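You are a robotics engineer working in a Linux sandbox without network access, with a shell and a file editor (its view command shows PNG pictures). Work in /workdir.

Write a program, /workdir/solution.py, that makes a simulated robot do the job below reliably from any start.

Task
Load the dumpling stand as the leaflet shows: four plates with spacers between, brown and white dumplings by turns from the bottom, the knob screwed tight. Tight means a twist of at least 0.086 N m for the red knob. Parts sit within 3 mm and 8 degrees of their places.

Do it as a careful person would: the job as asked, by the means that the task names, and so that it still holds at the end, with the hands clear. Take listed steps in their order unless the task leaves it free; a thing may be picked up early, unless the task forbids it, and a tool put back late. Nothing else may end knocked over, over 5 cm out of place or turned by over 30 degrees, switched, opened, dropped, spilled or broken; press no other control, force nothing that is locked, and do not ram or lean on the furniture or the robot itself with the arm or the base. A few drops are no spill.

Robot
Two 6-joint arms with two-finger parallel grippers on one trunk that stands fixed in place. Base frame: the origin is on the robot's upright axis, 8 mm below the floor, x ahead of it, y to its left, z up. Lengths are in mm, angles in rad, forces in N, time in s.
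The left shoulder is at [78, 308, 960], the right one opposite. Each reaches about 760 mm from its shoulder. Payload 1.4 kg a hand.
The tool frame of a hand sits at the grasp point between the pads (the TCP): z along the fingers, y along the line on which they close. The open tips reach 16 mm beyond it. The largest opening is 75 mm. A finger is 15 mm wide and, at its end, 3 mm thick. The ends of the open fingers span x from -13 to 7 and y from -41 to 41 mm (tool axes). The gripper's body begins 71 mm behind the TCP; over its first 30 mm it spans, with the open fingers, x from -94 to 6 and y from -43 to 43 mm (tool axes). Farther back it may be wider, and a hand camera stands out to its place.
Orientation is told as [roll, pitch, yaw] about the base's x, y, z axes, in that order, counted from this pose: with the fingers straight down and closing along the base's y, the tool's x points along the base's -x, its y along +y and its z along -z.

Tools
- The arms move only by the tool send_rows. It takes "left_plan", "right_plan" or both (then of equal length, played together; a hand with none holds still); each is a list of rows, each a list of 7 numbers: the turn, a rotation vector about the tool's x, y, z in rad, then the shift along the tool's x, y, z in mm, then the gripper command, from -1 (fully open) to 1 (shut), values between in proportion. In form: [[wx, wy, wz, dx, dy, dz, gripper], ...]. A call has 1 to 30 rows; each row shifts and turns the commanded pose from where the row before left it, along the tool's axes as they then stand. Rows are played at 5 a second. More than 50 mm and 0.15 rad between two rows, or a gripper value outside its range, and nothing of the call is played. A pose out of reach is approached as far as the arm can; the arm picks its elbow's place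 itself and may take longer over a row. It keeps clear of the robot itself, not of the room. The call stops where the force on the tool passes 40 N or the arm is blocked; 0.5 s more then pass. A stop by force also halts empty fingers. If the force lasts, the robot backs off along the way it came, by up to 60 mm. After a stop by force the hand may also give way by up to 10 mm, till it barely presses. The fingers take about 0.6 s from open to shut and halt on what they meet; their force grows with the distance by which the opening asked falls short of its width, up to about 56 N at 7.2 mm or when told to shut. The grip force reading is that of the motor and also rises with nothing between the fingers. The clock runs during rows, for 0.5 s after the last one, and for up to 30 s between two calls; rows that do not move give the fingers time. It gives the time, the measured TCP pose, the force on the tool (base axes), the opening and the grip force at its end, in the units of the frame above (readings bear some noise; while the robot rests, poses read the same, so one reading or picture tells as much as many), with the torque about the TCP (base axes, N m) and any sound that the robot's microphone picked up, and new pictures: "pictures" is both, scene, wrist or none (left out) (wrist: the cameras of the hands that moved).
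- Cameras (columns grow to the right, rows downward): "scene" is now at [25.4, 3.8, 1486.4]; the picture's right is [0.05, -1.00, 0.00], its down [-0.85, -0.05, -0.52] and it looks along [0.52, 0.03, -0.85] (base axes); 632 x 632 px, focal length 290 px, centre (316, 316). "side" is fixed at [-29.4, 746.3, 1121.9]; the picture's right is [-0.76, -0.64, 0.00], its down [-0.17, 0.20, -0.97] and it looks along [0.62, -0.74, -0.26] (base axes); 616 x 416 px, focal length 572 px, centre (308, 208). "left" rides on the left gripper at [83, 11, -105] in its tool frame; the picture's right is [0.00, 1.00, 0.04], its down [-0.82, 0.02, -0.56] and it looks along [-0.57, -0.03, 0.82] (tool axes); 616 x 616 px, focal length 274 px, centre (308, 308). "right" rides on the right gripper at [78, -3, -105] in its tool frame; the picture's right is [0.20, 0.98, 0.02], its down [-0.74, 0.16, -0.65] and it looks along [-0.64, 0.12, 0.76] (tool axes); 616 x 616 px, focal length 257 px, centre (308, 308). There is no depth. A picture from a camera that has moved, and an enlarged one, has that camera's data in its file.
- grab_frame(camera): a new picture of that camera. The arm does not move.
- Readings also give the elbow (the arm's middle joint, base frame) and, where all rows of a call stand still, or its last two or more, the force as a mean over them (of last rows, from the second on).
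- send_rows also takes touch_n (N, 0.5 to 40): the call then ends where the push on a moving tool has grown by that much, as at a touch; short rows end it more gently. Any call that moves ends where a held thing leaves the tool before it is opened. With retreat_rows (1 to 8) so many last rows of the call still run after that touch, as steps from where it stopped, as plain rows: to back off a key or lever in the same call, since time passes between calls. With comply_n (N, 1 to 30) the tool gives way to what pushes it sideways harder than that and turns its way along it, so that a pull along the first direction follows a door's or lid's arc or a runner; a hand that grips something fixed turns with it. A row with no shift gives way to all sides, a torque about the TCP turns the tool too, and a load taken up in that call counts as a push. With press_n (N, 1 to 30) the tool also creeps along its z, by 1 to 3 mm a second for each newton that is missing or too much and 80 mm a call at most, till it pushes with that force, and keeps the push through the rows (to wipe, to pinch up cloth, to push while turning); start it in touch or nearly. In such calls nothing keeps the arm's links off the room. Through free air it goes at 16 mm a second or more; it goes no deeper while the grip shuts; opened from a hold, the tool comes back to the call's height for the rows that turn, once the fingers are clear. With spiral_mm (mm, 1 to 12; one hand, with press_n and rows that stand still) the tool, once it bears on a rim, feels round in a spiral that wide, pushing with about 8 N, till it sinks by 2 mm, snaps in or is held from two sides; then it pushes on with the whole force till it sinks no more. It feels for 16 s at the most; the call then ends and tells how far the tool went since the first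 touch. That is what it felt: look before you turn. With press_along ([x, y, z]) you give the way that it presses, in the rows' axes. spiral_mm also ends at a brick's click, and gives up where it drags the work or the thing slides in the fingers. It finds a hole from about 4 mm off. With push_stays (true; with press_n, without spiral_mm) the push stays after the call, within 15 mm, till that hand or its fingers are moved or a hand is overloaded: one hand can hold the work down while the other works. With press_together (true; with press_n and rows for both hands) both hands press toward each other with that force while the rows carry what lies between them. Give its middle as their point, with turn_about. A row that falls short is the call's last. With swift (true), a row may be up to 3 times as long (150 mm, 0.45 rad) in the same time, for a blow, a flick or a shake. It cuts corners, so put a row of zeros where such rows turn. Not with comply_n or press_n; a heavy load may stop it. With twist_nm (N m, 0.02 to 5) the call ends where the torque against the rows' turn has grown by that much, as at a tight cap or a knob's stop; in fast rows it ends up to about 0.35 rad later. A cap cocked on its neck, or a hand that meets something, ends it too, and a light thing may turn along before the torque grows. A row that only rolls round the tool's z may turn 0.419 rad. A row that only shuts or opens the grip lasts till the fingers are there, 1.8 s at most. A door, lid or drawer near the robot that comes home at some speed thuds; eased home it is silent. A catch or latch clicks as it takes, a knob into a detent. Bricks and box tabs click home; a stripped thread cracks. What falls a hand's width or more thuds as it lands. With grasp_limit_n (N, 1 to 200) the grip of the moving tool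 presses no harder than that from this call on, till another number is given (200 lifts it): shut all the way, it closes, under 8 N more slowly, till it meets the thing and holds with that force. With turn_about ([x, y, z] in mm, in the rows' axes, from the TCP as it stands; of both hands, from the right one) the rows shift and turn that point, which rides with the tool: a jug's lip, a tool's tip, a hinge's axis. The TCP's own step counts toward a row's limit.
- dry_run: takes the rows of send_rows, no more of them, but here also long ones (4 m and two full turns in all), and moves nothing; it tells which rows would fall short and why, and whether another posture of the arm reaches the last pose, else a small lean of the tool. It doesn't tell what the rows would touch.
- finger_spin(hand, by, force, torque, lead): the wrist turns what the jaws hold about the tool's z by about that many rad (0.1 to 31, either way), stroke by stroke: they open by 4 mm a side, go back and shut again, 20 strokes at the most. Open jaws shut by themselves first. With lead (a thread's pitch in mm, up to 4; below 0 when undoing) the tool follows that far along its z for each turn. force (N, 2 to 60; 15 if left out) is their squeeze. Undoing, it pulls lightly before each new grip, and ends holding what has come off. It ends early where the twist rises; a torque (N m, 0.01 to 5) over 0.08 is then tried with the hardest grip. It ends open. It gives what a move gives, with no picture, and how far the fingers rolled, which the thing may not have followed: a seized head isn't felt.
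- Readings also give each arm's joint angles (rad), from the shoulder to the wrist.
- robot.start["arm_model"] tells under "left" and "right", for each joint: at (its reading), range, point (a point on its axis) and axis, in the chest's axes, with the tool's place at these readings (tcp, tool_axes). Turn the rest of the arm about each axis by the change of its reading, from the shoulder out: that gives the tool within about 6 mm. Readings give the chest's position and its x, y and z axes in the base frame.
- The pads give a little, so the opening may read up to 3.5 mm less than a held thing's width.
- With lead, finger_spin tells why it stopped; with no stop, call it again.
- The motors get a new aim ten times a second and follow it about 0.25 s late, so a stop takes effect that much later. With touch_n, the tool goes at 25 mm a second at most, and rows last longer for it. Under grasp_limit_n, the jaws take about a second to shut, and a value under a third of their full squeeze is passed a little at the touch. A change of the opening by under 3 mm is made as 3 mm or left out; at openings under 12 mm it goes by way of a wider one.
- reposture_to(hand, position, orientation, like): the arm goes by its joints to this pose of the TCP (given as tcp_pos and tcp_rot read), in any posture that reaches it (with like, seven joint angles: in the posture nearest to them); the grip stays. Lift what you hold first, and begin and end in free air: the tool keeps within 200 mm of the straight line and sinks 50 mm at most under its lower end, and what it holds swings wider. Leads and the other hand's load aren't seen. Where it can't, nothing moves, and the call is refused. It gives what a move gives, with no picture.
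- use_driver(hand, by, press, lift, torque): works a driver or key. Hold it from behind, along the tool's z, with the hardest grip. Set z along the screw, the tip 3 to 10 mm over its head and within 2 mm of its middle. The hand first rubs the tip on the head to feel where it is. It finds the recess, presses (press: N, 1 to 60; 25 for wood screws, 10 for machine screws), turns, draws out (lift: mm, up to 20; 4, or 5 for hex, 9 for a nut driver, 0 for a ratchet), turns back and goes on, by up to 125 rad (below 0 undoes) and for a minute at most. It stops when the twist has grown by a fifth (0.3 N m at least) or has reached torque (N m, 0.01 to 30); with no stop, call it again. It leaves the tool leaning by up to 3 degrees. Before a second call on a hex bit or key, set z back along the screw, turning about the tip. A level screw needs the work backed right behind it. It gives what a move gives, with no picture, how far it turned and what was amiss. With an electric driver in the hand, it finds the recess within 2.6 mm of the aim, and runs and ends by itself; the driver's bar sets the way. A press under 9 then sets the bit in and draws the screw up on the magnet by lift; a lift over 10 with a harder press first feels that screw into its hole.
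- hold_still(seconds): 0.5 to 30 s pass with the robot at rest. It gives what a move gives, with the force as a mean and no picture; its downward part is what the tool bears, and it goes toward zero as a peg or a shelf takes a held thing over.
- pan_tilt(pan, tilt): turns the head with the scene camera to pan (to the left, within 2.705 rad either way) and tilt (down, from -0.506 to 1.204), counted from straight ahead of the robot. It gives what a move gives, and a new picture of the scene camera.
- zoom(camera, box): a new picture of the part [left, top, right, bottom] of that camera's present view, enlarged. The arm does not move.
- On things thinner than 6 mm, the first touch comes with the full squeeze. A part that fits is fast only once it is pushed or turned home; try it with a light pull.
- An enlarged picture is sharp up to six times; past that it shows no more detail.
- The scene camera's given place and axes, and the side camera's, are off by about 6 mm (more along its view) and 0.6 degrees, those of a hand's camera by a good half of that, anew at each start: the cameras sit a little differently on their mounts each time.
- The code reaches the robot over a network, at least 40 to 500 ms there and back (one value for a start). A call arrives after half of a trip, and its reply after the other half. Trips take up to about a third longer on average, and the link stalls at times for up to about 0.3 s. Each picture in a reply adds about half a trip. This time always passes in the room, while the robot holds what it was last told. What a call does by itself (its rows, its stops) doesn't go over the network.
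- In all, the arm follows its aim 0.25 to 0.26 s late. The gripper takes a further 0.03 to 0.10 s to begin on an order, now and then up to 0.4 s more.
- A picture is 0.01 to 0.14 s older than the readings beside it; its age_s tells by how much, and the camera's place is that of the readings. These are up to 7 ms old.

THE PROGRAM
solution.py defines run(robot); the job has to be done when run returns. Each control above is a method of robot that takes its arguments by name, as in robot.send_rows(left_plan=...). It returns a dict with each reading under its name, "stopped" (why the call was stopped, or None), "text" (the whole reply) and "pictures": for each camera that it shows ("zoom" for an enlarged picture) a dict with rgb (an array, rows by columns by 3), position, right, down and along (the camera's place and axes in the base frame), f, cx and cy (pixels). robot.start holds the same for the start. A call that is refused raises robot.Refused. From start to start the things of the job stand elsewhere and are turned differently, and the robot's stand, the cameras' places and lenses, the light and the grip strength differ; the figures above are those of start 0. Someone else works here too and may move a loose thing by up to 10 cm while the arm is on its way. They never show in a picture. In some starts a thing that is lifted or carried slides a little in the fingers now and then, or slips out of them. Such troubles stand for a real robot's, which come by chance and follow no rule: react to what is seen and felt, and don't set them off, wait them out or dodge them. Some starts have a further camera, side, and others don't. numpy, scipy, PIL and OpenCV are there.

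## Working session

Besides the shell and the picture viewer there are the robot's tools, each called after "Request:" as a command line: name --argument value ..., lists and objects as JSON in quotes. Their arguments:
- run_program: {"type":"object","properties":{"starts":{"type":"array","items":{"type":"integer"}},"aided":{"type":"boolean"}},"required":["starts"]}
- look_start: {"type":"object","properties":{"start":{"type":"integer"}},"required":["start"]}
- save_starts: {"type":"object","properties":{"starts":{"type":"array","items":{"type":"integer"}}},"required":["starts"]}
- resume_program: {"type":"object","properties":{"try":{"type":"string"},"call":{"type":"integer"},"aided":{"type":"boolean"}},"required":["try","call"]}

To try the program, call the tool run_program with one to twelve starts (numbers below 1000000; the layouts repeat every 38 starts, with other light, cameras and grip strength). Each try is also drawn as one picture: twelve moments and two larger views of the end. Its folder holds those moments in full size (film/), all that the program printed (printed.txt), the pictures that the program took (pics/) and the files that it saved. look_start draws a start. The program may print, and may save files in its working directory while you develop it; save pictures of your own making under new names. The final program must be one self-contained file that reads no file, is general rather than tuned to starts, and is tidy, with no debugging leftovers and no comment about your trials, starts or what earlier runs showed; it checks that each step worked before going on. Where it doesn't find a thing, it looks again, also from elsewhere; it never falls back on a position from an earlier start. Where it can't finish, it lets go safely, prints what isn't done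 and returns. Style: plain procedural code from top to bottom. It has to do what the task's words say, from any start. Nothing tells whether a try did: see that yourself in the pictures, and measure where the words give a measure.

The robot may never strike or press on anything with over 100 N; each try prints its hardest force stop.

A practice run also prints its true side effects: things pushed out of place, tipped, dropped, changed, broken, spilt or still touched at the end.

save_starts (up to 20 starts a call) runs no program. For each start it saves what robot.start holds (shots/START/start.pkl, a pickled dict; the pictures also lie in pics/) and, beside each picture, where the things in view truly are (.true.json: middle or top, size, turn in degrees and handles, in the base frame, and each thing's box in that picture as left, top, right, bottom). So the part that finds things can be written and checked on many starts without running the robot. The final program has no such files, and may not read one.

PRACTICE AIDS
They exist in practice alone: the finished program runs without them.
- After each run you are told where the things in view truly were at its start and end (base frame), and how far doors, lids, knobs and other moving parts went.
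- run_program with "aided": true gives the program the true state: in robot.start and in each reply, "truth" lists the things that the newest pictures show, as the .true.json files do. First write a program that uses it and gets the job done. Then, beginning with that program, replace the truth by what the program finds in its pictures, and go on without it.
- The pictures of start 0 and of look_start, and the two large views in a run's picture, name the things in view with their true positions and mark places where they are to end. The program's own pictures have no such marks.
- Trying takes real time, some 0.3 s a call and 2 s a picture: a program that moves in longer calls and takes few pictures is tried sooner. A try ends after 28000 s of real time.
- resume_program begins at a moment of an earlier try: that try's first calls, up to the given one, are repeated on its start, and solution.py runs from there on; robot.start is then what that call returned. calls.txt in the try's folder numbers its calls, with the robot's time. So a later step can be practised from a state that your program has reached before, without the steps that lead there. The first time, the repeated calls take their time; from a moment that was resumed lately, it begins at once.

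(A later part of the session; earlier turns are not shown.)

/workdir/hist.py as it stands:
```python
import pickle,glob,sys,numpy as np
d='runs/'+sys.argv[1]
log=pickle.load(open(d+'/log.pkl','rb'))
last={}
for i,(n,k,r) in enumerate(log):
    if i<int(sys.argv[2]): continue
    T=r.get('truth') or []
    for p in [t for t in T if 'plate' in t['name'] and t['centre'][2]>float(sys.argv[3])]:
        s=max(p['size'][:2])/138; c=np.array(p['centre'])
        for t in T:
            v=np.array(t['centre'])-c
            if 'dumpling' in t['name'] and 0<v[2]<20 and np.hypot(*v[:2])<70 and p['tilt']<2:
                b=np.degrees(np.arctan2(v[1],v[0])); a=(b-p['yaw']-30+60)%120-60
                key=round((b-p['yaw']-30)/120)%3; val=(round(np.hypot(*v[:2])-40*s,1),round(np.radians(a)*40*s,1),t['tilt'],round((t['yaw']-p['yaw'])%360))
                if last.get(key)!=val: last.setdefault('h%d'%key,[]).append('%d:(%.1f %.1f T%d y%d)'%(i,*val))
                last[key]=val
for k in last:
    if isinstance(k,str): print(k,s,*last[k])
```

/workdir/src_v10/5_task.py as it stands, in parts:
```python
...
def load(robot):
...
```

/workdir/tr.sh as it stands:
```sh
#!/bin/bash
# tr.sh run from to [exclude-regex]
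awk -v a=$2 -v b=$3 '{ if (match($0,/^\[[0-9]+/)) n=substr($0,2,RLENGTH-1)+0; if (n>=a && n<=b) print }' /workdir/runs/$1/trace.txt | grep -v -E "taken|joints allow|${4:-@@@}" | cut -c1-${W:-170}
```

```bash
cd /workdir; cat rp.py; grep -h "TRUTH steamer plate" runs/062_*/trace.txt | awk -F, '{gsub(/ /,"",$4); print $4}' | sort -n | uniq -c | head -12 | tr '\n' ';'; echo; grep -h -B1 -E "look .* (inspect<turn_plate|turn_plate<)" runs/06[02]_*/trace.txt | grep -E "pl[0-3]:(0\.[0-5]|.*/(1[5-9]|[2-9][0-9]))" | cut -c1-170 | wc -l;  grep -h -c -E "look .* (inspect<turn_plate|turn_plate<)" runs/06[02]_*/trace.txt | paste -sd+ | bc; grep -h -E "seek pl" runs/06[02]_*/trace.txt | grep -E "int64" | cut -c1-100
```

```text
# exact replay of a try up to a call; dumps the model state after that call
import sys,os,glob,pickle,cv2,importlib.util,numpy as np
d='/workdir/runs/'+sys.argv[1]; N=int(sys.argv[2])
os.makedirs('/tmp/rp'+sys.argv[1],exist_ok=True); os.chdir('/tmp/rp'+sys.argv[1])
spec=importlib.util.spec_from_file_location('S',d+'/solution.py'); S=importlib.util.module_from_spec(spec); spec.loader.exec_module(S)
log=pickle.load(open(d+'/log.pkl','rb'))
files=sorted([f for f in glob.glob(d+'/pics/*.png') if not os.path.basename(f).startswith('000_')],key=lambda f:int(os.path.basename(f).split('_')[0]))
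calls=[i for i,(n,k,r) in enumerate(log) if i and r.get('pictures')]
fn=dict(zip(calls[::-1],files[::-1])); print(len(calls),len(files))
rd=lambda f: cv2.imread(f)[...,::-1].copy()
class R:
    class Refused(Exception): pass
    def __init__(s):
        r=log[0][2]; s.start=dict(r,pictures={c:dict(p,rgb=rd(f'{d}/pics/000_{c}.png')) for c,p in r['pictures'].items()}); s.n=0
    def __getattr__(s,name):
        def call(**kw):
            if s.n==N:
                f=sys._getframe(); hold=None
                while f:
                    hold=f.f_locals.get('hold',hold); f=f.f_back
                S.MODEL['hold']=hold
                for side,arm in S.ARMS.items(): arm['aim']=s.aims[side]
                pickle.dump(S.state(),open(f'{d}/r{N:04d}.pkl','wb')); print('dumped',hold); os._exit(0)
            s.n+=1; n,k,r=log[s.n]; s.aims={side:arm['aim'] for side,arm in S.ARMS.items()}
            if n!=name: print('diverged',s.n,n,name); os._exit(1)
            return dict(r,pictures={c:dict(p,rgb=rd(fn[s.n])) for c,p in r.get('pictures',{}).items()})
        return call
if len(sys.argv)>3: exec(open(sys.argv[3]).read(),S.__dict__)
S.run(R())
    479 0;    370 1;     97 2;     71 3;    105 4;      1 5;
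39
[1122 1466s] seek pl3 (np.int64(6), array([0.4 , 0.41, 0.41, 0.45]))
[1247 1641s] seek pl3 (np.int64(17), array([0.51, 0.54, 0.56, 0.58]))bash: bc: command not found
```

```bash
cd /workdir; python3 - <<'EOF'
import cv2,numpy as np
ims=[cv2.imread(f'runs/062_start122/o{n}.jpg') for n in (1115,1117,1120,1121,1123,1124)]
ims=[cv2.resize(i,(520,520)) for i in ims]
cv2.imwrite('/tmp/m.png',np.vstack([np.hstack(ims[:3]),np.hstack(ims[3:])]))
EOF
```

```text
(no output)
```

View /tmp/m.png

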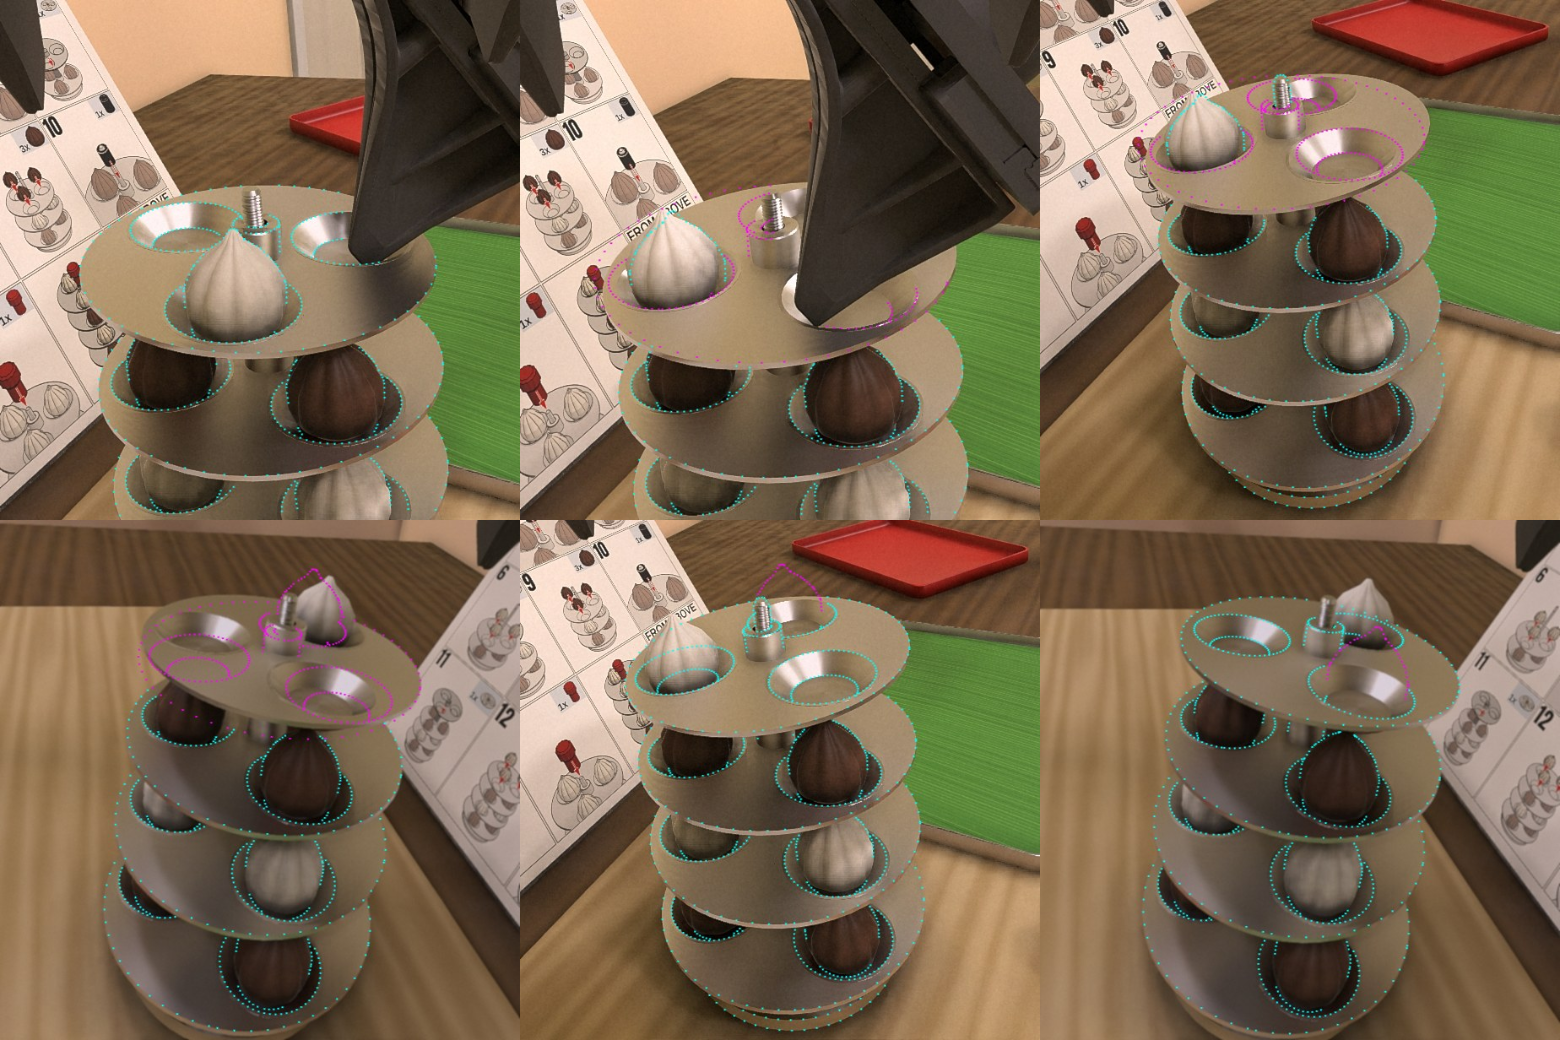

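```bash
cd /workdir; grep -E "STEP.*\('(wh|br)" runs/06[02]_*/trace.txt runs/059_*/trace.txt | grep -v 062_start122 | cut -c6-120 | head -30; echo; grep -E "look .* inspect<" runs/06[02]_*/trace.txt | grep -v 062_start122 | grep -E "(wh|br)[0-9]+:0\.[0-3]" | cut -c6-170 | head -30; echo;  grep -E "look .* (inspect<turn_plate|turn_plate<)" runs/06[02]_*/trace.txt | grep -v 062_start122| grep -E "pl[0-3]:(0\.[0-4]|[01]\.../(1[5-9]|[2-9][0-9]))" | cut -c6-170 | head -20
```

```text
060_start101/trace.txt:[578 822s] STEP 10 plate steel [('br10', 1.2)]
060_start78/trace.txt:[218 348s] STEP 3 dumpling brown [('br5', 3.0)]
060_start90/trace.txt:[28 74s] STEP 0 plate steel [('br5', 2.0), ('br6', 2.0), ('br8', 2.0), ('br9', 1.2), ('br10',
060_start90/trace.txt:[1504 2118s] STEP 20 [('wh16', 2.1)]
062_start136/trace.txt:[1766 2329s] STEP 20 20 [('wh13', 3.0)]
062_start136/trace.txt:[1771 2336s] STEP 20 [('wh13', 3.0)]
059_start101/trace.txt:[614 880s] STEP 11 dumpling brown [('br10', 1.1)]
059_start80/trace.txt:[505 703s] STEP 8 dumpling white [('br9', 0.9)]
059_start86/trace.txt:[1903 2929s] STEP 20 [('wh13', 1.7)]
059_start90/trace.txt:[28 76s] STEP 0 plate steel [('br5', 2.0), ('br7', 2.0), ('br8', 1.3), ('br9', 2.0), ('br10',
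059_start99/trace.txt:[59 116s] STEP 0 plate steel [('wh14', 3.0)]

060_start78/trace.txt:[216 348s] look left inspect<set_in s=0.968 17 br5:0.04/0
062_start126/trace.txt:[250 425s] look left inspect<set_in s=0.930 14 br6:0.33/4
062_start126/trace.txt:[457 718s] look left inspect<thread s=0.931 13 br6:0.33/5
062_start132/trace.txt:[707 940s] look left inspect<thread s=0.985 13 br5:0.38/6
062_start132/trace.txt:[995 1293s] look right inspect<thread s=0.985 8 wh13:0.35/0

060_start80/trace.txt:[163 276s] look left turn_plate<present_well s=0.945 3 pl1:0.46/9(2.0 -0.3 1.0|3.2 -0.5)
060_start80/trace.txt:[978 1326s] look left turn_plate<present_well s=0.944 7 pl0:0.42/3 wh14:0.49/0
060_start87/trace.txt:[384 567s] look right turn_plate<present_well s=0.945 7 pl2:0.47/1
060_start90/trace.txt:[1045 1446s] look left turn_plate<present_well s=0.976 7 pl0:0.74/18(1.6 -0.0 1.1|5.3 -4.2)
060_start93/trace.txt:[149 252s] look left inspect<turn_plate s=0.977 16 pl2:0.46/5
062_start114/trace.txt:[1140 1714s] look left turn_plate<present_well s=0.967 10 pl0:0.32/7 wh14:0.51/0
062_start116/trace.txt:[1022 1482s] look left turn_plate<present_well s=0.969 7 pl2:0.42/9(0.1 -2.6 0.5|2.0 -10.2)
062_start118/trace.txt:[418 695s] look left turn_plate<present_well s=0.948 5 pl3:0.45/5
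062_start118/trace.txt:[1028 1615s] look left turn_plate<present_well s=0.947 7 pl0:0.47/4
062_start132/trace.txt:[1072 1395s] look left inspect<turn_plate s=0.986 11 pl0:0.49/3
062_start140/trace.txt:[771 1211s] look left turn_plate<present_well s=0.931 7 pl0:0.81/11(2.6 -1.4 1.2|3.1 -4.0) pl2:0.89/16(-1.6 -1.3 0.4|1.2 -0.1)
```

```bash
cd /workdir; python3 jumps.py 062 | cut -c1-150; python3 hist.py 062_start136 1400 900 | cut -c1-900; grep -E "NOTE strokes" runs/062_start136/trace.txt;  W=150 ./tr.sh 062_start136 1715 1772 "TRUTH|final|seek| settle|drive" | grep -E "wh13|STEP|knob" | head -32
```

```text
062_start120 (0, 0) call [ 205. 1269.] step 20 [-0.2  1.7] [-0.6 -0.4] end [-0.8 -0.1]
062_start122 (3, 2) call [1261. 1299.] step 18 [-1.5 -0.7] [ 0.6 -1.1] end [ 0.8 -0.8]
062_start124 (1, 0) call [547. 831.] step 12 [-0.3 -0.8] [-0.3  1.1] end [-0.5  0.9]
062_start128 (0, 0) call [237. 238.] step 2 [-1.8  1.7] [-0.3 -0.1] end [-0.6  0.3]
062_start136 (2, 1) call [787. 792.] step 11 [-0.9  0.4] [ 0.6 -0.3] end [ 0.3 -0.6]
062_start136 (3, 0) call [1747. 1749.] step 20 [ 0.4 -0.7] [-2.3 -2. ] end [-2.7 -2.1]
062_start86 (3, 2) call [1373. 1376.] step 18 [ 1.5 -2.3] [ 0.8 -0.3] end [ 1.2 -1.4]
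12
h1 0.9927536231884058 1400:(-0.3 -0.2 T0 y128) 1431:(-1.1 0.4 T0 y128) 1433:(-0.9 -1.0 T0 y128) 1478:(-1.1 0.4 T0 y128) 1480:(-0.9 -1.0 T0 y128) 1483:(-1.7 -0.4 T0 y128) 1494:(-0.9 -1.0 T0 y128) 1495:(-0.3 -0.2 T0 y128) 1497:(-1.7 -0.4 T0 y128) 1508:(-1.1 0.4 T0 y128) 1510:(-1.7 -0.4 T0 y128) 1536:(-0.3 -0.2 T0 y128) 1538:(-1.7 -0.4 T0 y128) 1540:(-0.3 -0.2 T0 y128) 1541:(-1.7 -0.4 T0 y128) 1554:(-1.1 0.4 T0 y128) 1555:(-1.7 -0.4 T0 y128) 1562:(-0.9 -1.0 T0 y128) 1563:(-0.3 -0.2 T0 y128) 1648:(-0.9 -1.0 T0 y128) 1649:(-0.3 -0.2 T0 y128) 1650:(-0.9 -1.0 T0 y128) 1651:(-0.3 -0.2 T0 y128) 1659:(-0.9 -1.0 T0 y128) 1725:(-1.7 -0.4 T0 y128) 1730:(-0.9 -1.0 T0 y128) 1740:(-1.7 -0.4 T0 y128) 1743:(-0.9 -1.0 T0 y128) 1747:(-0.9 -0.3 T0 y128) 1749:(-1.4 -1.2 T0 y128) 1751:(-0.6 -1.8 T0 y128) 1755:(-1.1 -1.9 T0 y127) 1757:(-1.1 -1.2 T0 y128) 1767:(-0.8 -0.8 T0 y128)
h0 0.9927536231884058 1400:(0.5 -0.2 T0 y0) 1431:(-0.6 -1.1 T0 y0) 1433:(0.5 -0.2 T0 y0) 1478:(-0.5 -0.1 T0 y0) 1480:(0.5 -0.2 T0 y0) 1483:(0.4 -1.2 T0 y0) 1494:(0.5 -0.2 T0 y0) 1497:(0.4 -1.2 T0 y0) 1508:(-0.5 -0.1 T0 y0) 1510:(0.4 -1.2 T0 y0) 1536:(-0.5 -0.1 T0 y0) 1538:(0.5 -0.2 T0 y0) 1540:(-0.5 -0.1 T0 y0) 1541:(0.5 -0.2 T0 y0) 1553:(0.4 -1.2 T0 y0) 1554:(-0.5 -0.1 T0 y0) 1555:(0.5 -0.2 T0 y0) 1563:(-0.5 -0.1 T0 y0) 1565:(0.5 -0.2 T0 y0) 1567:(-0.5 -0.1 T0 y0) 1618:(0.5 -0.2 T0 y0) 1619:(-0.5 -0.1 T0 y0) 1621:(0.5 -0.2 T0 y0) 1632:(-0.5 -0.1 T0 y0) 1634:(0.5 -0.2 T0 y0) 1694:(0.4 -1.2 T0 y0) 1696:(0.5 -0.2 T0 y0) 1700:(0.4 -1.2 T0 y0) 1702:(0.5 -0.2 T0 y0) 1720:(0.4 -1.2 T0 y0) 1722:(0.5 -0.2 T0 y0) 1724:(0.4 -1.2 T0 y0) 1747:(0.4 -0.5 T0 y0) 1749:(-1.7 -2.4 T0 y359) 1751:(-1.7 -1.4 T0 y359) 1753:(-2.7 -2.4 T0 y359) 1755:(-2.7 -2.8 T0 y359) 1757:(-2.7 -2.1 T0 y0) 1767:(-2.6 -1.1 T0 
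[1438 1835s] NOTE strokes left 60.00 [ 37.46 -77.54]
[1715 2269s] look right turn_knob<screw_down s=0.993 11 
[1715 2269s] NOTE knob turned 22.46 along -0.01 level 178.44 lean 0.02 M [-0.1, 0.0, 0.03]
[1717 2271s] look right turn_knob<screw_down s=0.993 11 
[1717 2271s] NOTE knob turned 7.46 along 0.02 level 178.21 lean 0.01 M [-0.08, 0.08, 0.03]
[1719 2273s] look right turn_knob<screw_down s=0.993 11 
[1719 2273s] NOTE knob turned -7.54 along -0.01 level 178.18 lean 0.04 M [-0.08, 0.11, 0.03]
[1721 2275s] look right turn_knob<screw_down s=0.993 11 
[1721 2275s] NOTE knob turned -22.54 along 0.00 level 178.26 lean 0.01 M [0.01, 0.05, 0.03]
[1723 2277s] look right turn_knob<screw_down s=0.993 11 
[1723 2277s] NOTE knob turned -37.54 along 0.03 level 178.22 lean 0.03 M [0.06, 0.1, 0.03]
[1725 2279s] look right turn_knob<screw_down s=0.993 11 
[1725 2279s] NOTE knob turned -52.54 along -0.03 level 178.24 lean 0.02 M [0.06, -0.17, 0.0]
[1727 2281s] look right turn_knob<screw_down s=0.993 11 
[1727 2281s] NOTE knob turned -67.54 along 0.03 level 178.19 lean 0.03 M [-0.08, 0.0, -0.01]
[1729 2283s] look right turn_knob<screw_down s=0.993 11 
[1729 2283s] NOTE knob turned -77.54 along 0.01 level 178.09 lean 0.01 M [-0.03, 0.01, 0.01]
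[1734 2292s] look left grip_knob<screw_down s=0.993 8 
[1735 2292s] look right grip_knob<screw_down s=0.993 11 
[1740 2298s] STEP 20 19 []
[1742 2300s] look right turn_knob<screw_down s=0.993 11 
[1742 2300s] NOTE knob turned 22.46 along -0.02 level 177.93 lean 0.02 M [-0.05, 0.0, 0.06]
[1744 2302s] look right turn_knob<screw_down s=0.993 11 
[1744 2302s] NOTE knob turned 7.46 along 0.07 level 177.83 lean 0.03 M [-0.07, 0.0, 0.04]
[1746 2304s] look right turn_knob<screw_down s=0.993 11 
[1746 2304s] NOTE knob turned -7.54 along 0.05 level 177.81 lean 0.05 M [-0.03, 0.13, 0.04]
[1748 2306s] look right turn_knob<screw_down s=0.993 11 
[1748 2306s] NOTE knob turned -22.54 along 0.21 level 177.87 lean 0.06 M [-0.02, 0.05, 0.09]
[1750 2308s] look right turn_knob<screw_down s=0.993 11 wh13:0.26/0
[1750 2308s] NOTE knob turned -37.54 along 0.25 level 177.94 lean 0.20 M [-0.13, -0.08, 0.01]
[1752 2310s] look right turn_knob<screw_down s=0.993 11 wh13:0.36/0
[1752 2310s] NOTE knob turned -52.54 along 0.02 level 177.88 lean 0.21 M [-0.11, -0.05, 0.03]
[1754 2312s] look right turn_knob<screw_down s=0.993 11 wh13:0.27/0
```

```bash
cd /workdir; python3 - <<'EOF'
import cv2,numpy as np,pickle,glob,os
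d='runs/062_start136'
log=pickle.load(open(d+'/log.pkl','rb'))
files=sorted([f for f in glob.glob(d+'/pics/*.png') if not os.path.basename(f).startswith('000_')],key=lambda f:int(os.path.basename(f).split('_')[0]))
calls=[i for i,(n,k,r) in enumerate(log) if i and r.get('pictures')]
fn=dict(zip(calls[::-1],files[::-1]))
a,b,c=[cv2.imread(fn[n]) for n in (1746,1748,1750)]
df=lambda p,q: np.clip(128+2*(cv2.GaussianBlur(q,(0,0),1).astype(int)-cv2.GaussianBlur(p,(0,0),1)),0,255).astype(np.uint8)
im=np.hstack([cv2.resize(x[::-1,::-1],(600,600)) for x in (c,df(a,b),df(b,c))]); cv2.imwrite('/tmp/m.png',im)
for i in range(1740,1772):
    n,kw,r=log[i]
    T=r.get('truth') or []
    s=' '.join('%s%s y%s t%s'%(t['name'][:3],[int(x) for x in t['centre']],int(t['yaw']),int(t['tilt'])) for t in T if t['centre'][2]>900 or 'foot' in t['name'])
    if n=='send_rows': print(i,r['left_ft_force'],r['left_moment'],s)
    elif n=='zoom' and i<1751: print(kw)
EOF
```

```text
1740 [-1.0, 1.2, -0.8] [-0.03, -0.04, -0.02] sta[585, 80, 840] y164 t0 ste[585, 79, 910] y-114 t0 whi[616, 101, 919] y14 t0 whi[588, 39, 919] y-114 t0
1741 [1.4, -1.0, 7.1] [-0.05, 0.0, 0.06] sta[585, 80, 840] y164 t0 ste[585, 79, 910] y-114 t0 whi[616, 101, 919] y14 t0 whi[588, 39, 919] y-114 t0
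{'camera': 'right', 'box': [233, 105, 430, 302]}
1743 [-0.7, 0.8, 7.2] [-0.07, 0.0, 0.04] sta[585, 80, 840] y164 t0 ste[585, 79, 910] y-114 t0 whi[617, 101, 919] y14 t0 whi[588, 39, 919] y-114 t0
{'camera': 'right', 'box': [233, 105, 430, 302]}
1745 [0.1, -0.1, 7.2] [-0.03, 0.13, 0.04] sta[585, 80, 840] y164 t0 ste[585, 79, 910] y-114 t0 whi[617, 101, 919] y14 t0 whi[588, 39, 919] y-114 t0
{'camera': 'right', 'box': [233, 105, 429, 302]}
1747 [-0.9, 0.1, 6.8] [-0.02, 0.05, 0.09] sta[585, 80, 840] y164 t0 ste[585, 79, 910] y-115 t0 whi[617, 101, 919] y13 t0 whi[588, 39, 919] y-115 t0
{'camera': 'right', 'box': [233, 105, 430, 302]}
1749 [-4.8, 1.9, 5.5] [-0.13, -0.08, 0.01] sta[585, 80, 840] y164 t0 ste[585, 79, 910] y-115 t0 whi[617, 100, 919] y13 t0 whi[586, 41, 919] y-116 t0
{'camera': 'right', 'box': [233, 105, 429, 302]}
1751 [-4.0, 2.2, 5.9] [-0.11, -0.05, 0.03] sta[585, 80, 840] y164 t0 ste[585, 79, 910] y-115 t0 whi[618, 100, 919] y13 t0 whi[587, 41, 919] y-116 t0
1753 [-3.8, 0.6, 5.6] [0.01, -0.01, 0.12] sta[585, 80, 840] y164 t0 ste[585, 79, 909] y-115 t0 whi[618, 100, 919] y13 t0 whi[586, 42, 919] y-116 t0
1755 [-4.9, 0.8, 6.0] [0.01, -0.14, 0.19] sta[585, 81, 840] y162 t0 ste[585, 80, 909] y-116 t0 whi[618, 100, 919] y11 t0 whi[585, 43, 919] y-117 t0
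1757 [-2.0, 1.1, 0.6] [0.18, -0.12, 0.14] sta[585, 81, 840] y162 t0 ste[585, 80, 909] y-117 t0 whi[618, 100, 919] y11 t0 whi[585, 43, 919] y-117 t0
1758 [1.7, -0.6, 0.7] [0.02, 0.02, 0.0] sta[585, 81, 840] y162 t0 ste[585, 80, 909] y-117 t0 whi[618, 100, 919] y11 t0 whi[585, 43, 919] y-117 t0
1759 [-3.9, 3.1, -1.3] [-0.03, 0.01, 0.03] sta[585, 81, 840] y162 t0 ste[585, 80, 909] y-117 t0 whi[618, 100, 919] y11 t0 whi[585, 43, 919] y-117 t0
1763 [0.5, -1.2, 0.7] [0.0, -0.01, -0.01] sta[585, 81, 840] y162 t0 ste[585, 80, 909] y-117 t0 whi[618, 100, 919] y11 t0 whi[585, 43, 919] y-117 t0
1764 [1.7, -0.1, 1.2] [0.01, 0.06, 0.01] sta[585, 81, 840] y162 t0 ste[585, 80, 909] y-117 t0 whi[618, 100, 919] y11 t0 whi[585, 43, 919] y-117 t0
1765 [2.0, -2.3, 0.6] [0.01, 0.03, 0.02] sta[585, 81, 840] y162 t0 ste[585, 80, 909] y-117 t0 whi[618, 100, 919] y11 t0 whi[585, 43, 919] y-117 t0
1766 [-0.9, 0.9, 0.1] [0.06, 0.03, 0.06] sta[585, 81, 840] y162 t0 ste[585, 80, 909] y-117 t0 whi[618, 100, 919] y11 t0 whi[585, 43, 919] y-117 t0
1767 [-0.2, -2.7, 7.0] [0.03, 0.03, 0.19] sta[582, 80, 840] y156 t0 ste[582, 79, 909] y-123 t0 whi[617, 96, 919] y5 t0 whi[579, 42, 919] y-123 t0
1769 [-2.8, 0.8, 1.1] [-0.04, -0.09, 0.0] sta[582, 80, 840] y156 t0 ste[582, 79, 909] y-123 t0 whi[617, 96, 919] y5 t0 whi[579, 42, 919] y-123 t0
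1770 [-1.4, 0.5, -0.7] [0.0, -0.03, 0.01] sta[582, 80, 840] y156 t0 ste[582, 79, 909] y-123 t0 whi[617, 96, 919] y5 t0 whi[579, 42, 919] y-123 t0
1771 [0.7, 0.4, 1.0] [-0.02, -0.01, -0.04] sta[582, 80, 840] y156 t0 ste[582, 79, 909] y-123 t0 whi[617, 96, 919] y5 t0 whi[579, 42, 919] y-123 t0
```

View /tmp/m.png

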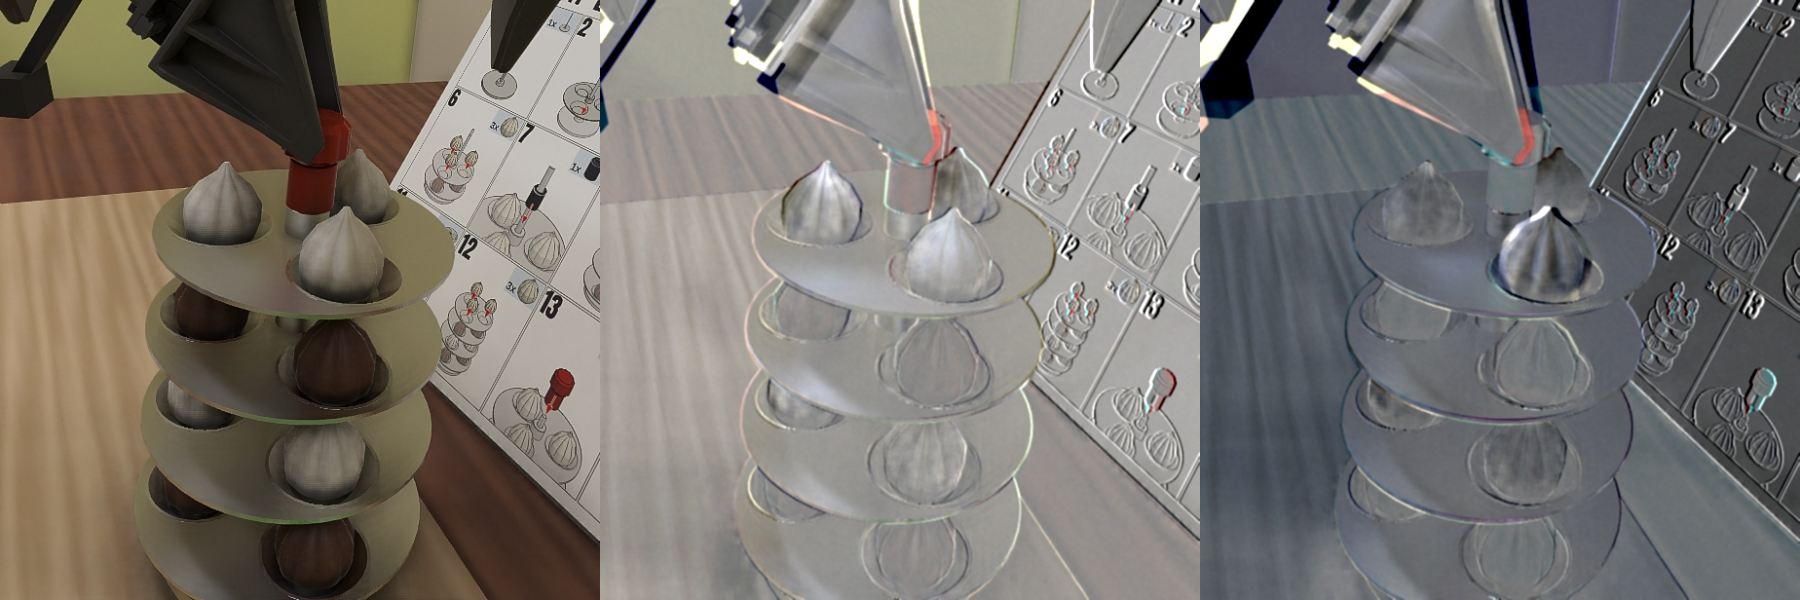

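```bash
cd /workdir; W=150 ./tr.sh 062_start126 150 176 "drive|settle|look|cand|NOTE (touch|squeeze)"; echo; W=150 ./tr.sh 062_start126 948 972 "drive|settle|look|cand|NOTE (touch|squeeze)"; echo;  W=150 ./tr.sh 062_start136 920 945 "drive|settle|cand|NOTE (touch|squeeze)"| head -32; echo; for c in 1114 1312 1329; do W=150 ./tr.sh 062_start136 $((c-4)) $((c+1)) "drive|settle|cand|NOTE (touch|squeeze)"; done
```

```text
[150 275s] TRUTH steamer plate (546.0, 43.0, 771.0, 0, 123.0)
[150 275s] TRUTH brown dumpling (577.0, 63.0, 780.0, 0, 114.0)
[155 283s] PLAN 29.07 br6 [ 455. -126.  762.] right [24. 50.] [504.  58. 764.] 0.00
[158 288s] axis br6 0.13 0.48 110 168 [ 455. -126.  761.]
[159 288s] NOTE TROUBLE the dumpling does not lie as it seemed to 
[159 288s] STEP 2 dumpling brown []
[172 318s] PLAN 28.97 br5 [ 401. -147.  762.] right [44. 50.] [506.  57. 762.] 0.00
[175 323s] axis br5 0.43 0.58 30 72 [ 401. -147.  761.]

[949 1412s] PLAN -inf
[949 1412s] PLAN -inf
[949 1412s] PLAN -inf
[949 1412s] PLAN -inf
[949 1412s] PLAN -inf
[949 1412s] PLAN -inf
[949 1412s] PLAN -inf
[949 1412s] PLAN -inf
[949 1412s] PLAN -inf
[949 1412s] PLAN -inf
[949 1412s] PLAN -inf
[949 1412s] PLAN -inf
[949 1412s] PLAN -inf
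[949 1412s] PLAN 19.50 br6 [ 454. -126.  760.] right [347.  55.] [ 402. -147.  749.] -0.38
[949 1412s] PLAN 30.25 br6 [ 402. -147.  762.] right [24. 50.] [541.   4. 850.] 0.00
[952 1418s] axis br6 0.36 0.94 30 -12 [ 453. -126.  759.]
[953 1418s] NOTE TROUBLE the dumpling does not lie as it seemed to 
[953 1418s] STEP 13 dumpling brown []
[966 1448s] PLAN 29.87 br6 [ 455. -126.  761.] right [54. 45.] [542.   4. 849.] 0.00
[969 1452s] axis br6 -0.09 0.70 0 0 [ 455. -127.  761.]

[922 1180s] TRUTH brown dumpling (547.0, 95.0, 875.0, 1, -51.0)
[924 1182s] TRUTH brown dumpling (547.0, 94.0, 875.0, 1, -51.0)
[927 1183s] look right sight<lower_into_well s=0.992 10 pl3:0.32/1 br6*:1.00/0(0.0 -0.0 0.2|0.1 -0.0)
[928 1183s] look left sight<lower_into_well s=0.992 9 pl3:0.38/0 br6*:1.00/0(-0.1 0.1 -0.2|0.1 0.2)
[929 1183s] look right sight<lower_into_well s=0.992 10 pl3:0.37/14(2.9 -6.1 -0.6|0.1 -0.0) br6*:1.00/0(0.0 -0.1 0.2|0.2 -0.0)
[930 1183s] look left sight<lower_into_well s=0.992 9 pl3:0.42/1 br6*:1.00/0(-0.1 0.1 -0.3|0.0 0.5)
[931 1183s] look right sight<lower_into_well s=0.992 10 pl3:0.43/6 br6*:1.00/0(-0.0 -0.1 0.2|0.7 -0.1)
[932 1183s] look left sight<lower_into_well s=0.992 9 pl3:0.42/2 br6*:1.00/0(-0.1 0.1 -0.3|0.0 1.2)
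[932 1183s] NOTE TROUBLE the held dumpling or the stand is not where it should be 
[932 1183s] STEP 12 dumpling brown [('pl3', 2.5)]
[935 1189s] TRUTH brown dumpling (532.0, 88.0, 922.0, 1, -51.0)
[937 1201s] TRUTH brown dumpling (221.0, -466.0, 1024.0, 32, -123.0)
[942 1201s] look scene survey<recover s=0.992 11 
[942 1201s] look scene survey<recover s=0.992 8 
[942 1201s] look scene survey<recover s=0.992 7 
[942 1201s] look scene survey<recover s=0.992 1 
[942 1201s] look scene survey<recover s=0.992 1 
[942 1201s] NOTE hold 15.19 [28.57  0.  ] tilt 49.77
[944 1213s] TRUTH brown dumpling (544.0, 94.0, 906.0, 1, -52.0)
[945 1213s] look right sight<lower_into_well s=0.992 8 br6*:1.00/0(0.6 0.1 0.2|2.8 0.6)

[1110 1411s] PLAN 30.24 wh13 [ 466. -142.  759.] right [21. 50.] [553.  92. 899.] 0.00
[1112 1416s] look right behold<pick s=0.991 10 
[1113 1416s] axis wh13 0.15 0.54 130 -144 [ 466. -142.  759.]
[1114 1416s] look right behold<pick s=0.991 10 
[1114 1416s] NOTE TROUBLE the dumpling does not lie as it seemed to 
[1114 1416s] STEP 16 dumpling white []
[1308 1656s] PLAN -inf
[1308 1656s] PLAN -inf
[1308 1656s] PLAN -inf
[1308 1656s] PLAN -inf
[1308 1656s] PLAN -inf
[1308 1656s] PLAN -inf
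[1308 1656s] PLAN -inf
[1308 1656s] PLAN -inf
[1308 1656s] PLAN -inf
[1308 1656s] PLAN -inf
[1308 1656s] PLAN -inf
[1308 1656s] PLAN -inf
[1308 1656s] PLAN -inf
[1308 1656s] PLAN -inf
[1308 1656s] PLAN -inf
[1308 1656s] PLAN -inf
[1308 1656s] PLAN -inf
[1308 1656s] PLAN -inf
[1308 1656s] PLAN -inf
[1308 1656s] PLAN -inf
[1308 1656s] PLAN -inf
[1308 1656s] PLAN -inf
[1308 1656s] PLAN -inf
[1308 1656s] PLAN -inf
[1308 1656s] PLAN -inf
[1308 1656s] PLAN -inf
[1308 1656s] PLAN -inf
[1308 1656s] PLAN -inf
[1308 1656s] PLAN -inf
[1308 1656s] PLAN -inf
[1308 1656s] PLAN -inf
[1308 1656s] PLAN -inf
[1308 1656s] PLAN -inf
[1308 1656s] PLAN 17.23 wh13 [ 465. -143.  756.] right [46. 35.] [ 466. -143.  746.] -1.57
[1308 1656s] PLAN 21.04 wh13 [ 467. -144.  764.] right [-55. -25.] [595.  39. 898.] 0.00
[1308 1656s] PLAN 22.26 wh13 [ 467. -144.  764.] right [-40. -15.] [595.  39. 898.] 0.00
[1308 1656s] PLAN 23.22 wh13 [ 467. -143.  764.] right [-25.  -5.] [595.  39. 898.] 0.00
[1310 1664s] look right behold<pick s=0.992 12 
[1311 1664s] axis wh13 -0.07 0.79 30 60 [ 465. -144.  755.]
[1312 1664s] look right behold<pick s=0.992 12 
[1312 1664s] NOTE TROUBLE the dumpling does not lie as it seemed to 
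[1312 1664s] STEP 18 dumpling white []
[1325 1691s] PLAN 29.95 wh13 [ 466. -142.  758.] right [51. 35.] [595.  40. 898.] 0.00
[1327 1695s] look right behold<pick s=0.992 14 
[1328 1695s] axis wh13 -0.15 1.10 0 0 [ 466. -142.  758.]
[1329 1695s] look right behold<pick s=0.992 13 
[1329 1695s] NOTE TROUBLE the dumpling does not lie as it seemed to 
[1329 1695s] STEP 18 dumpling white []
```

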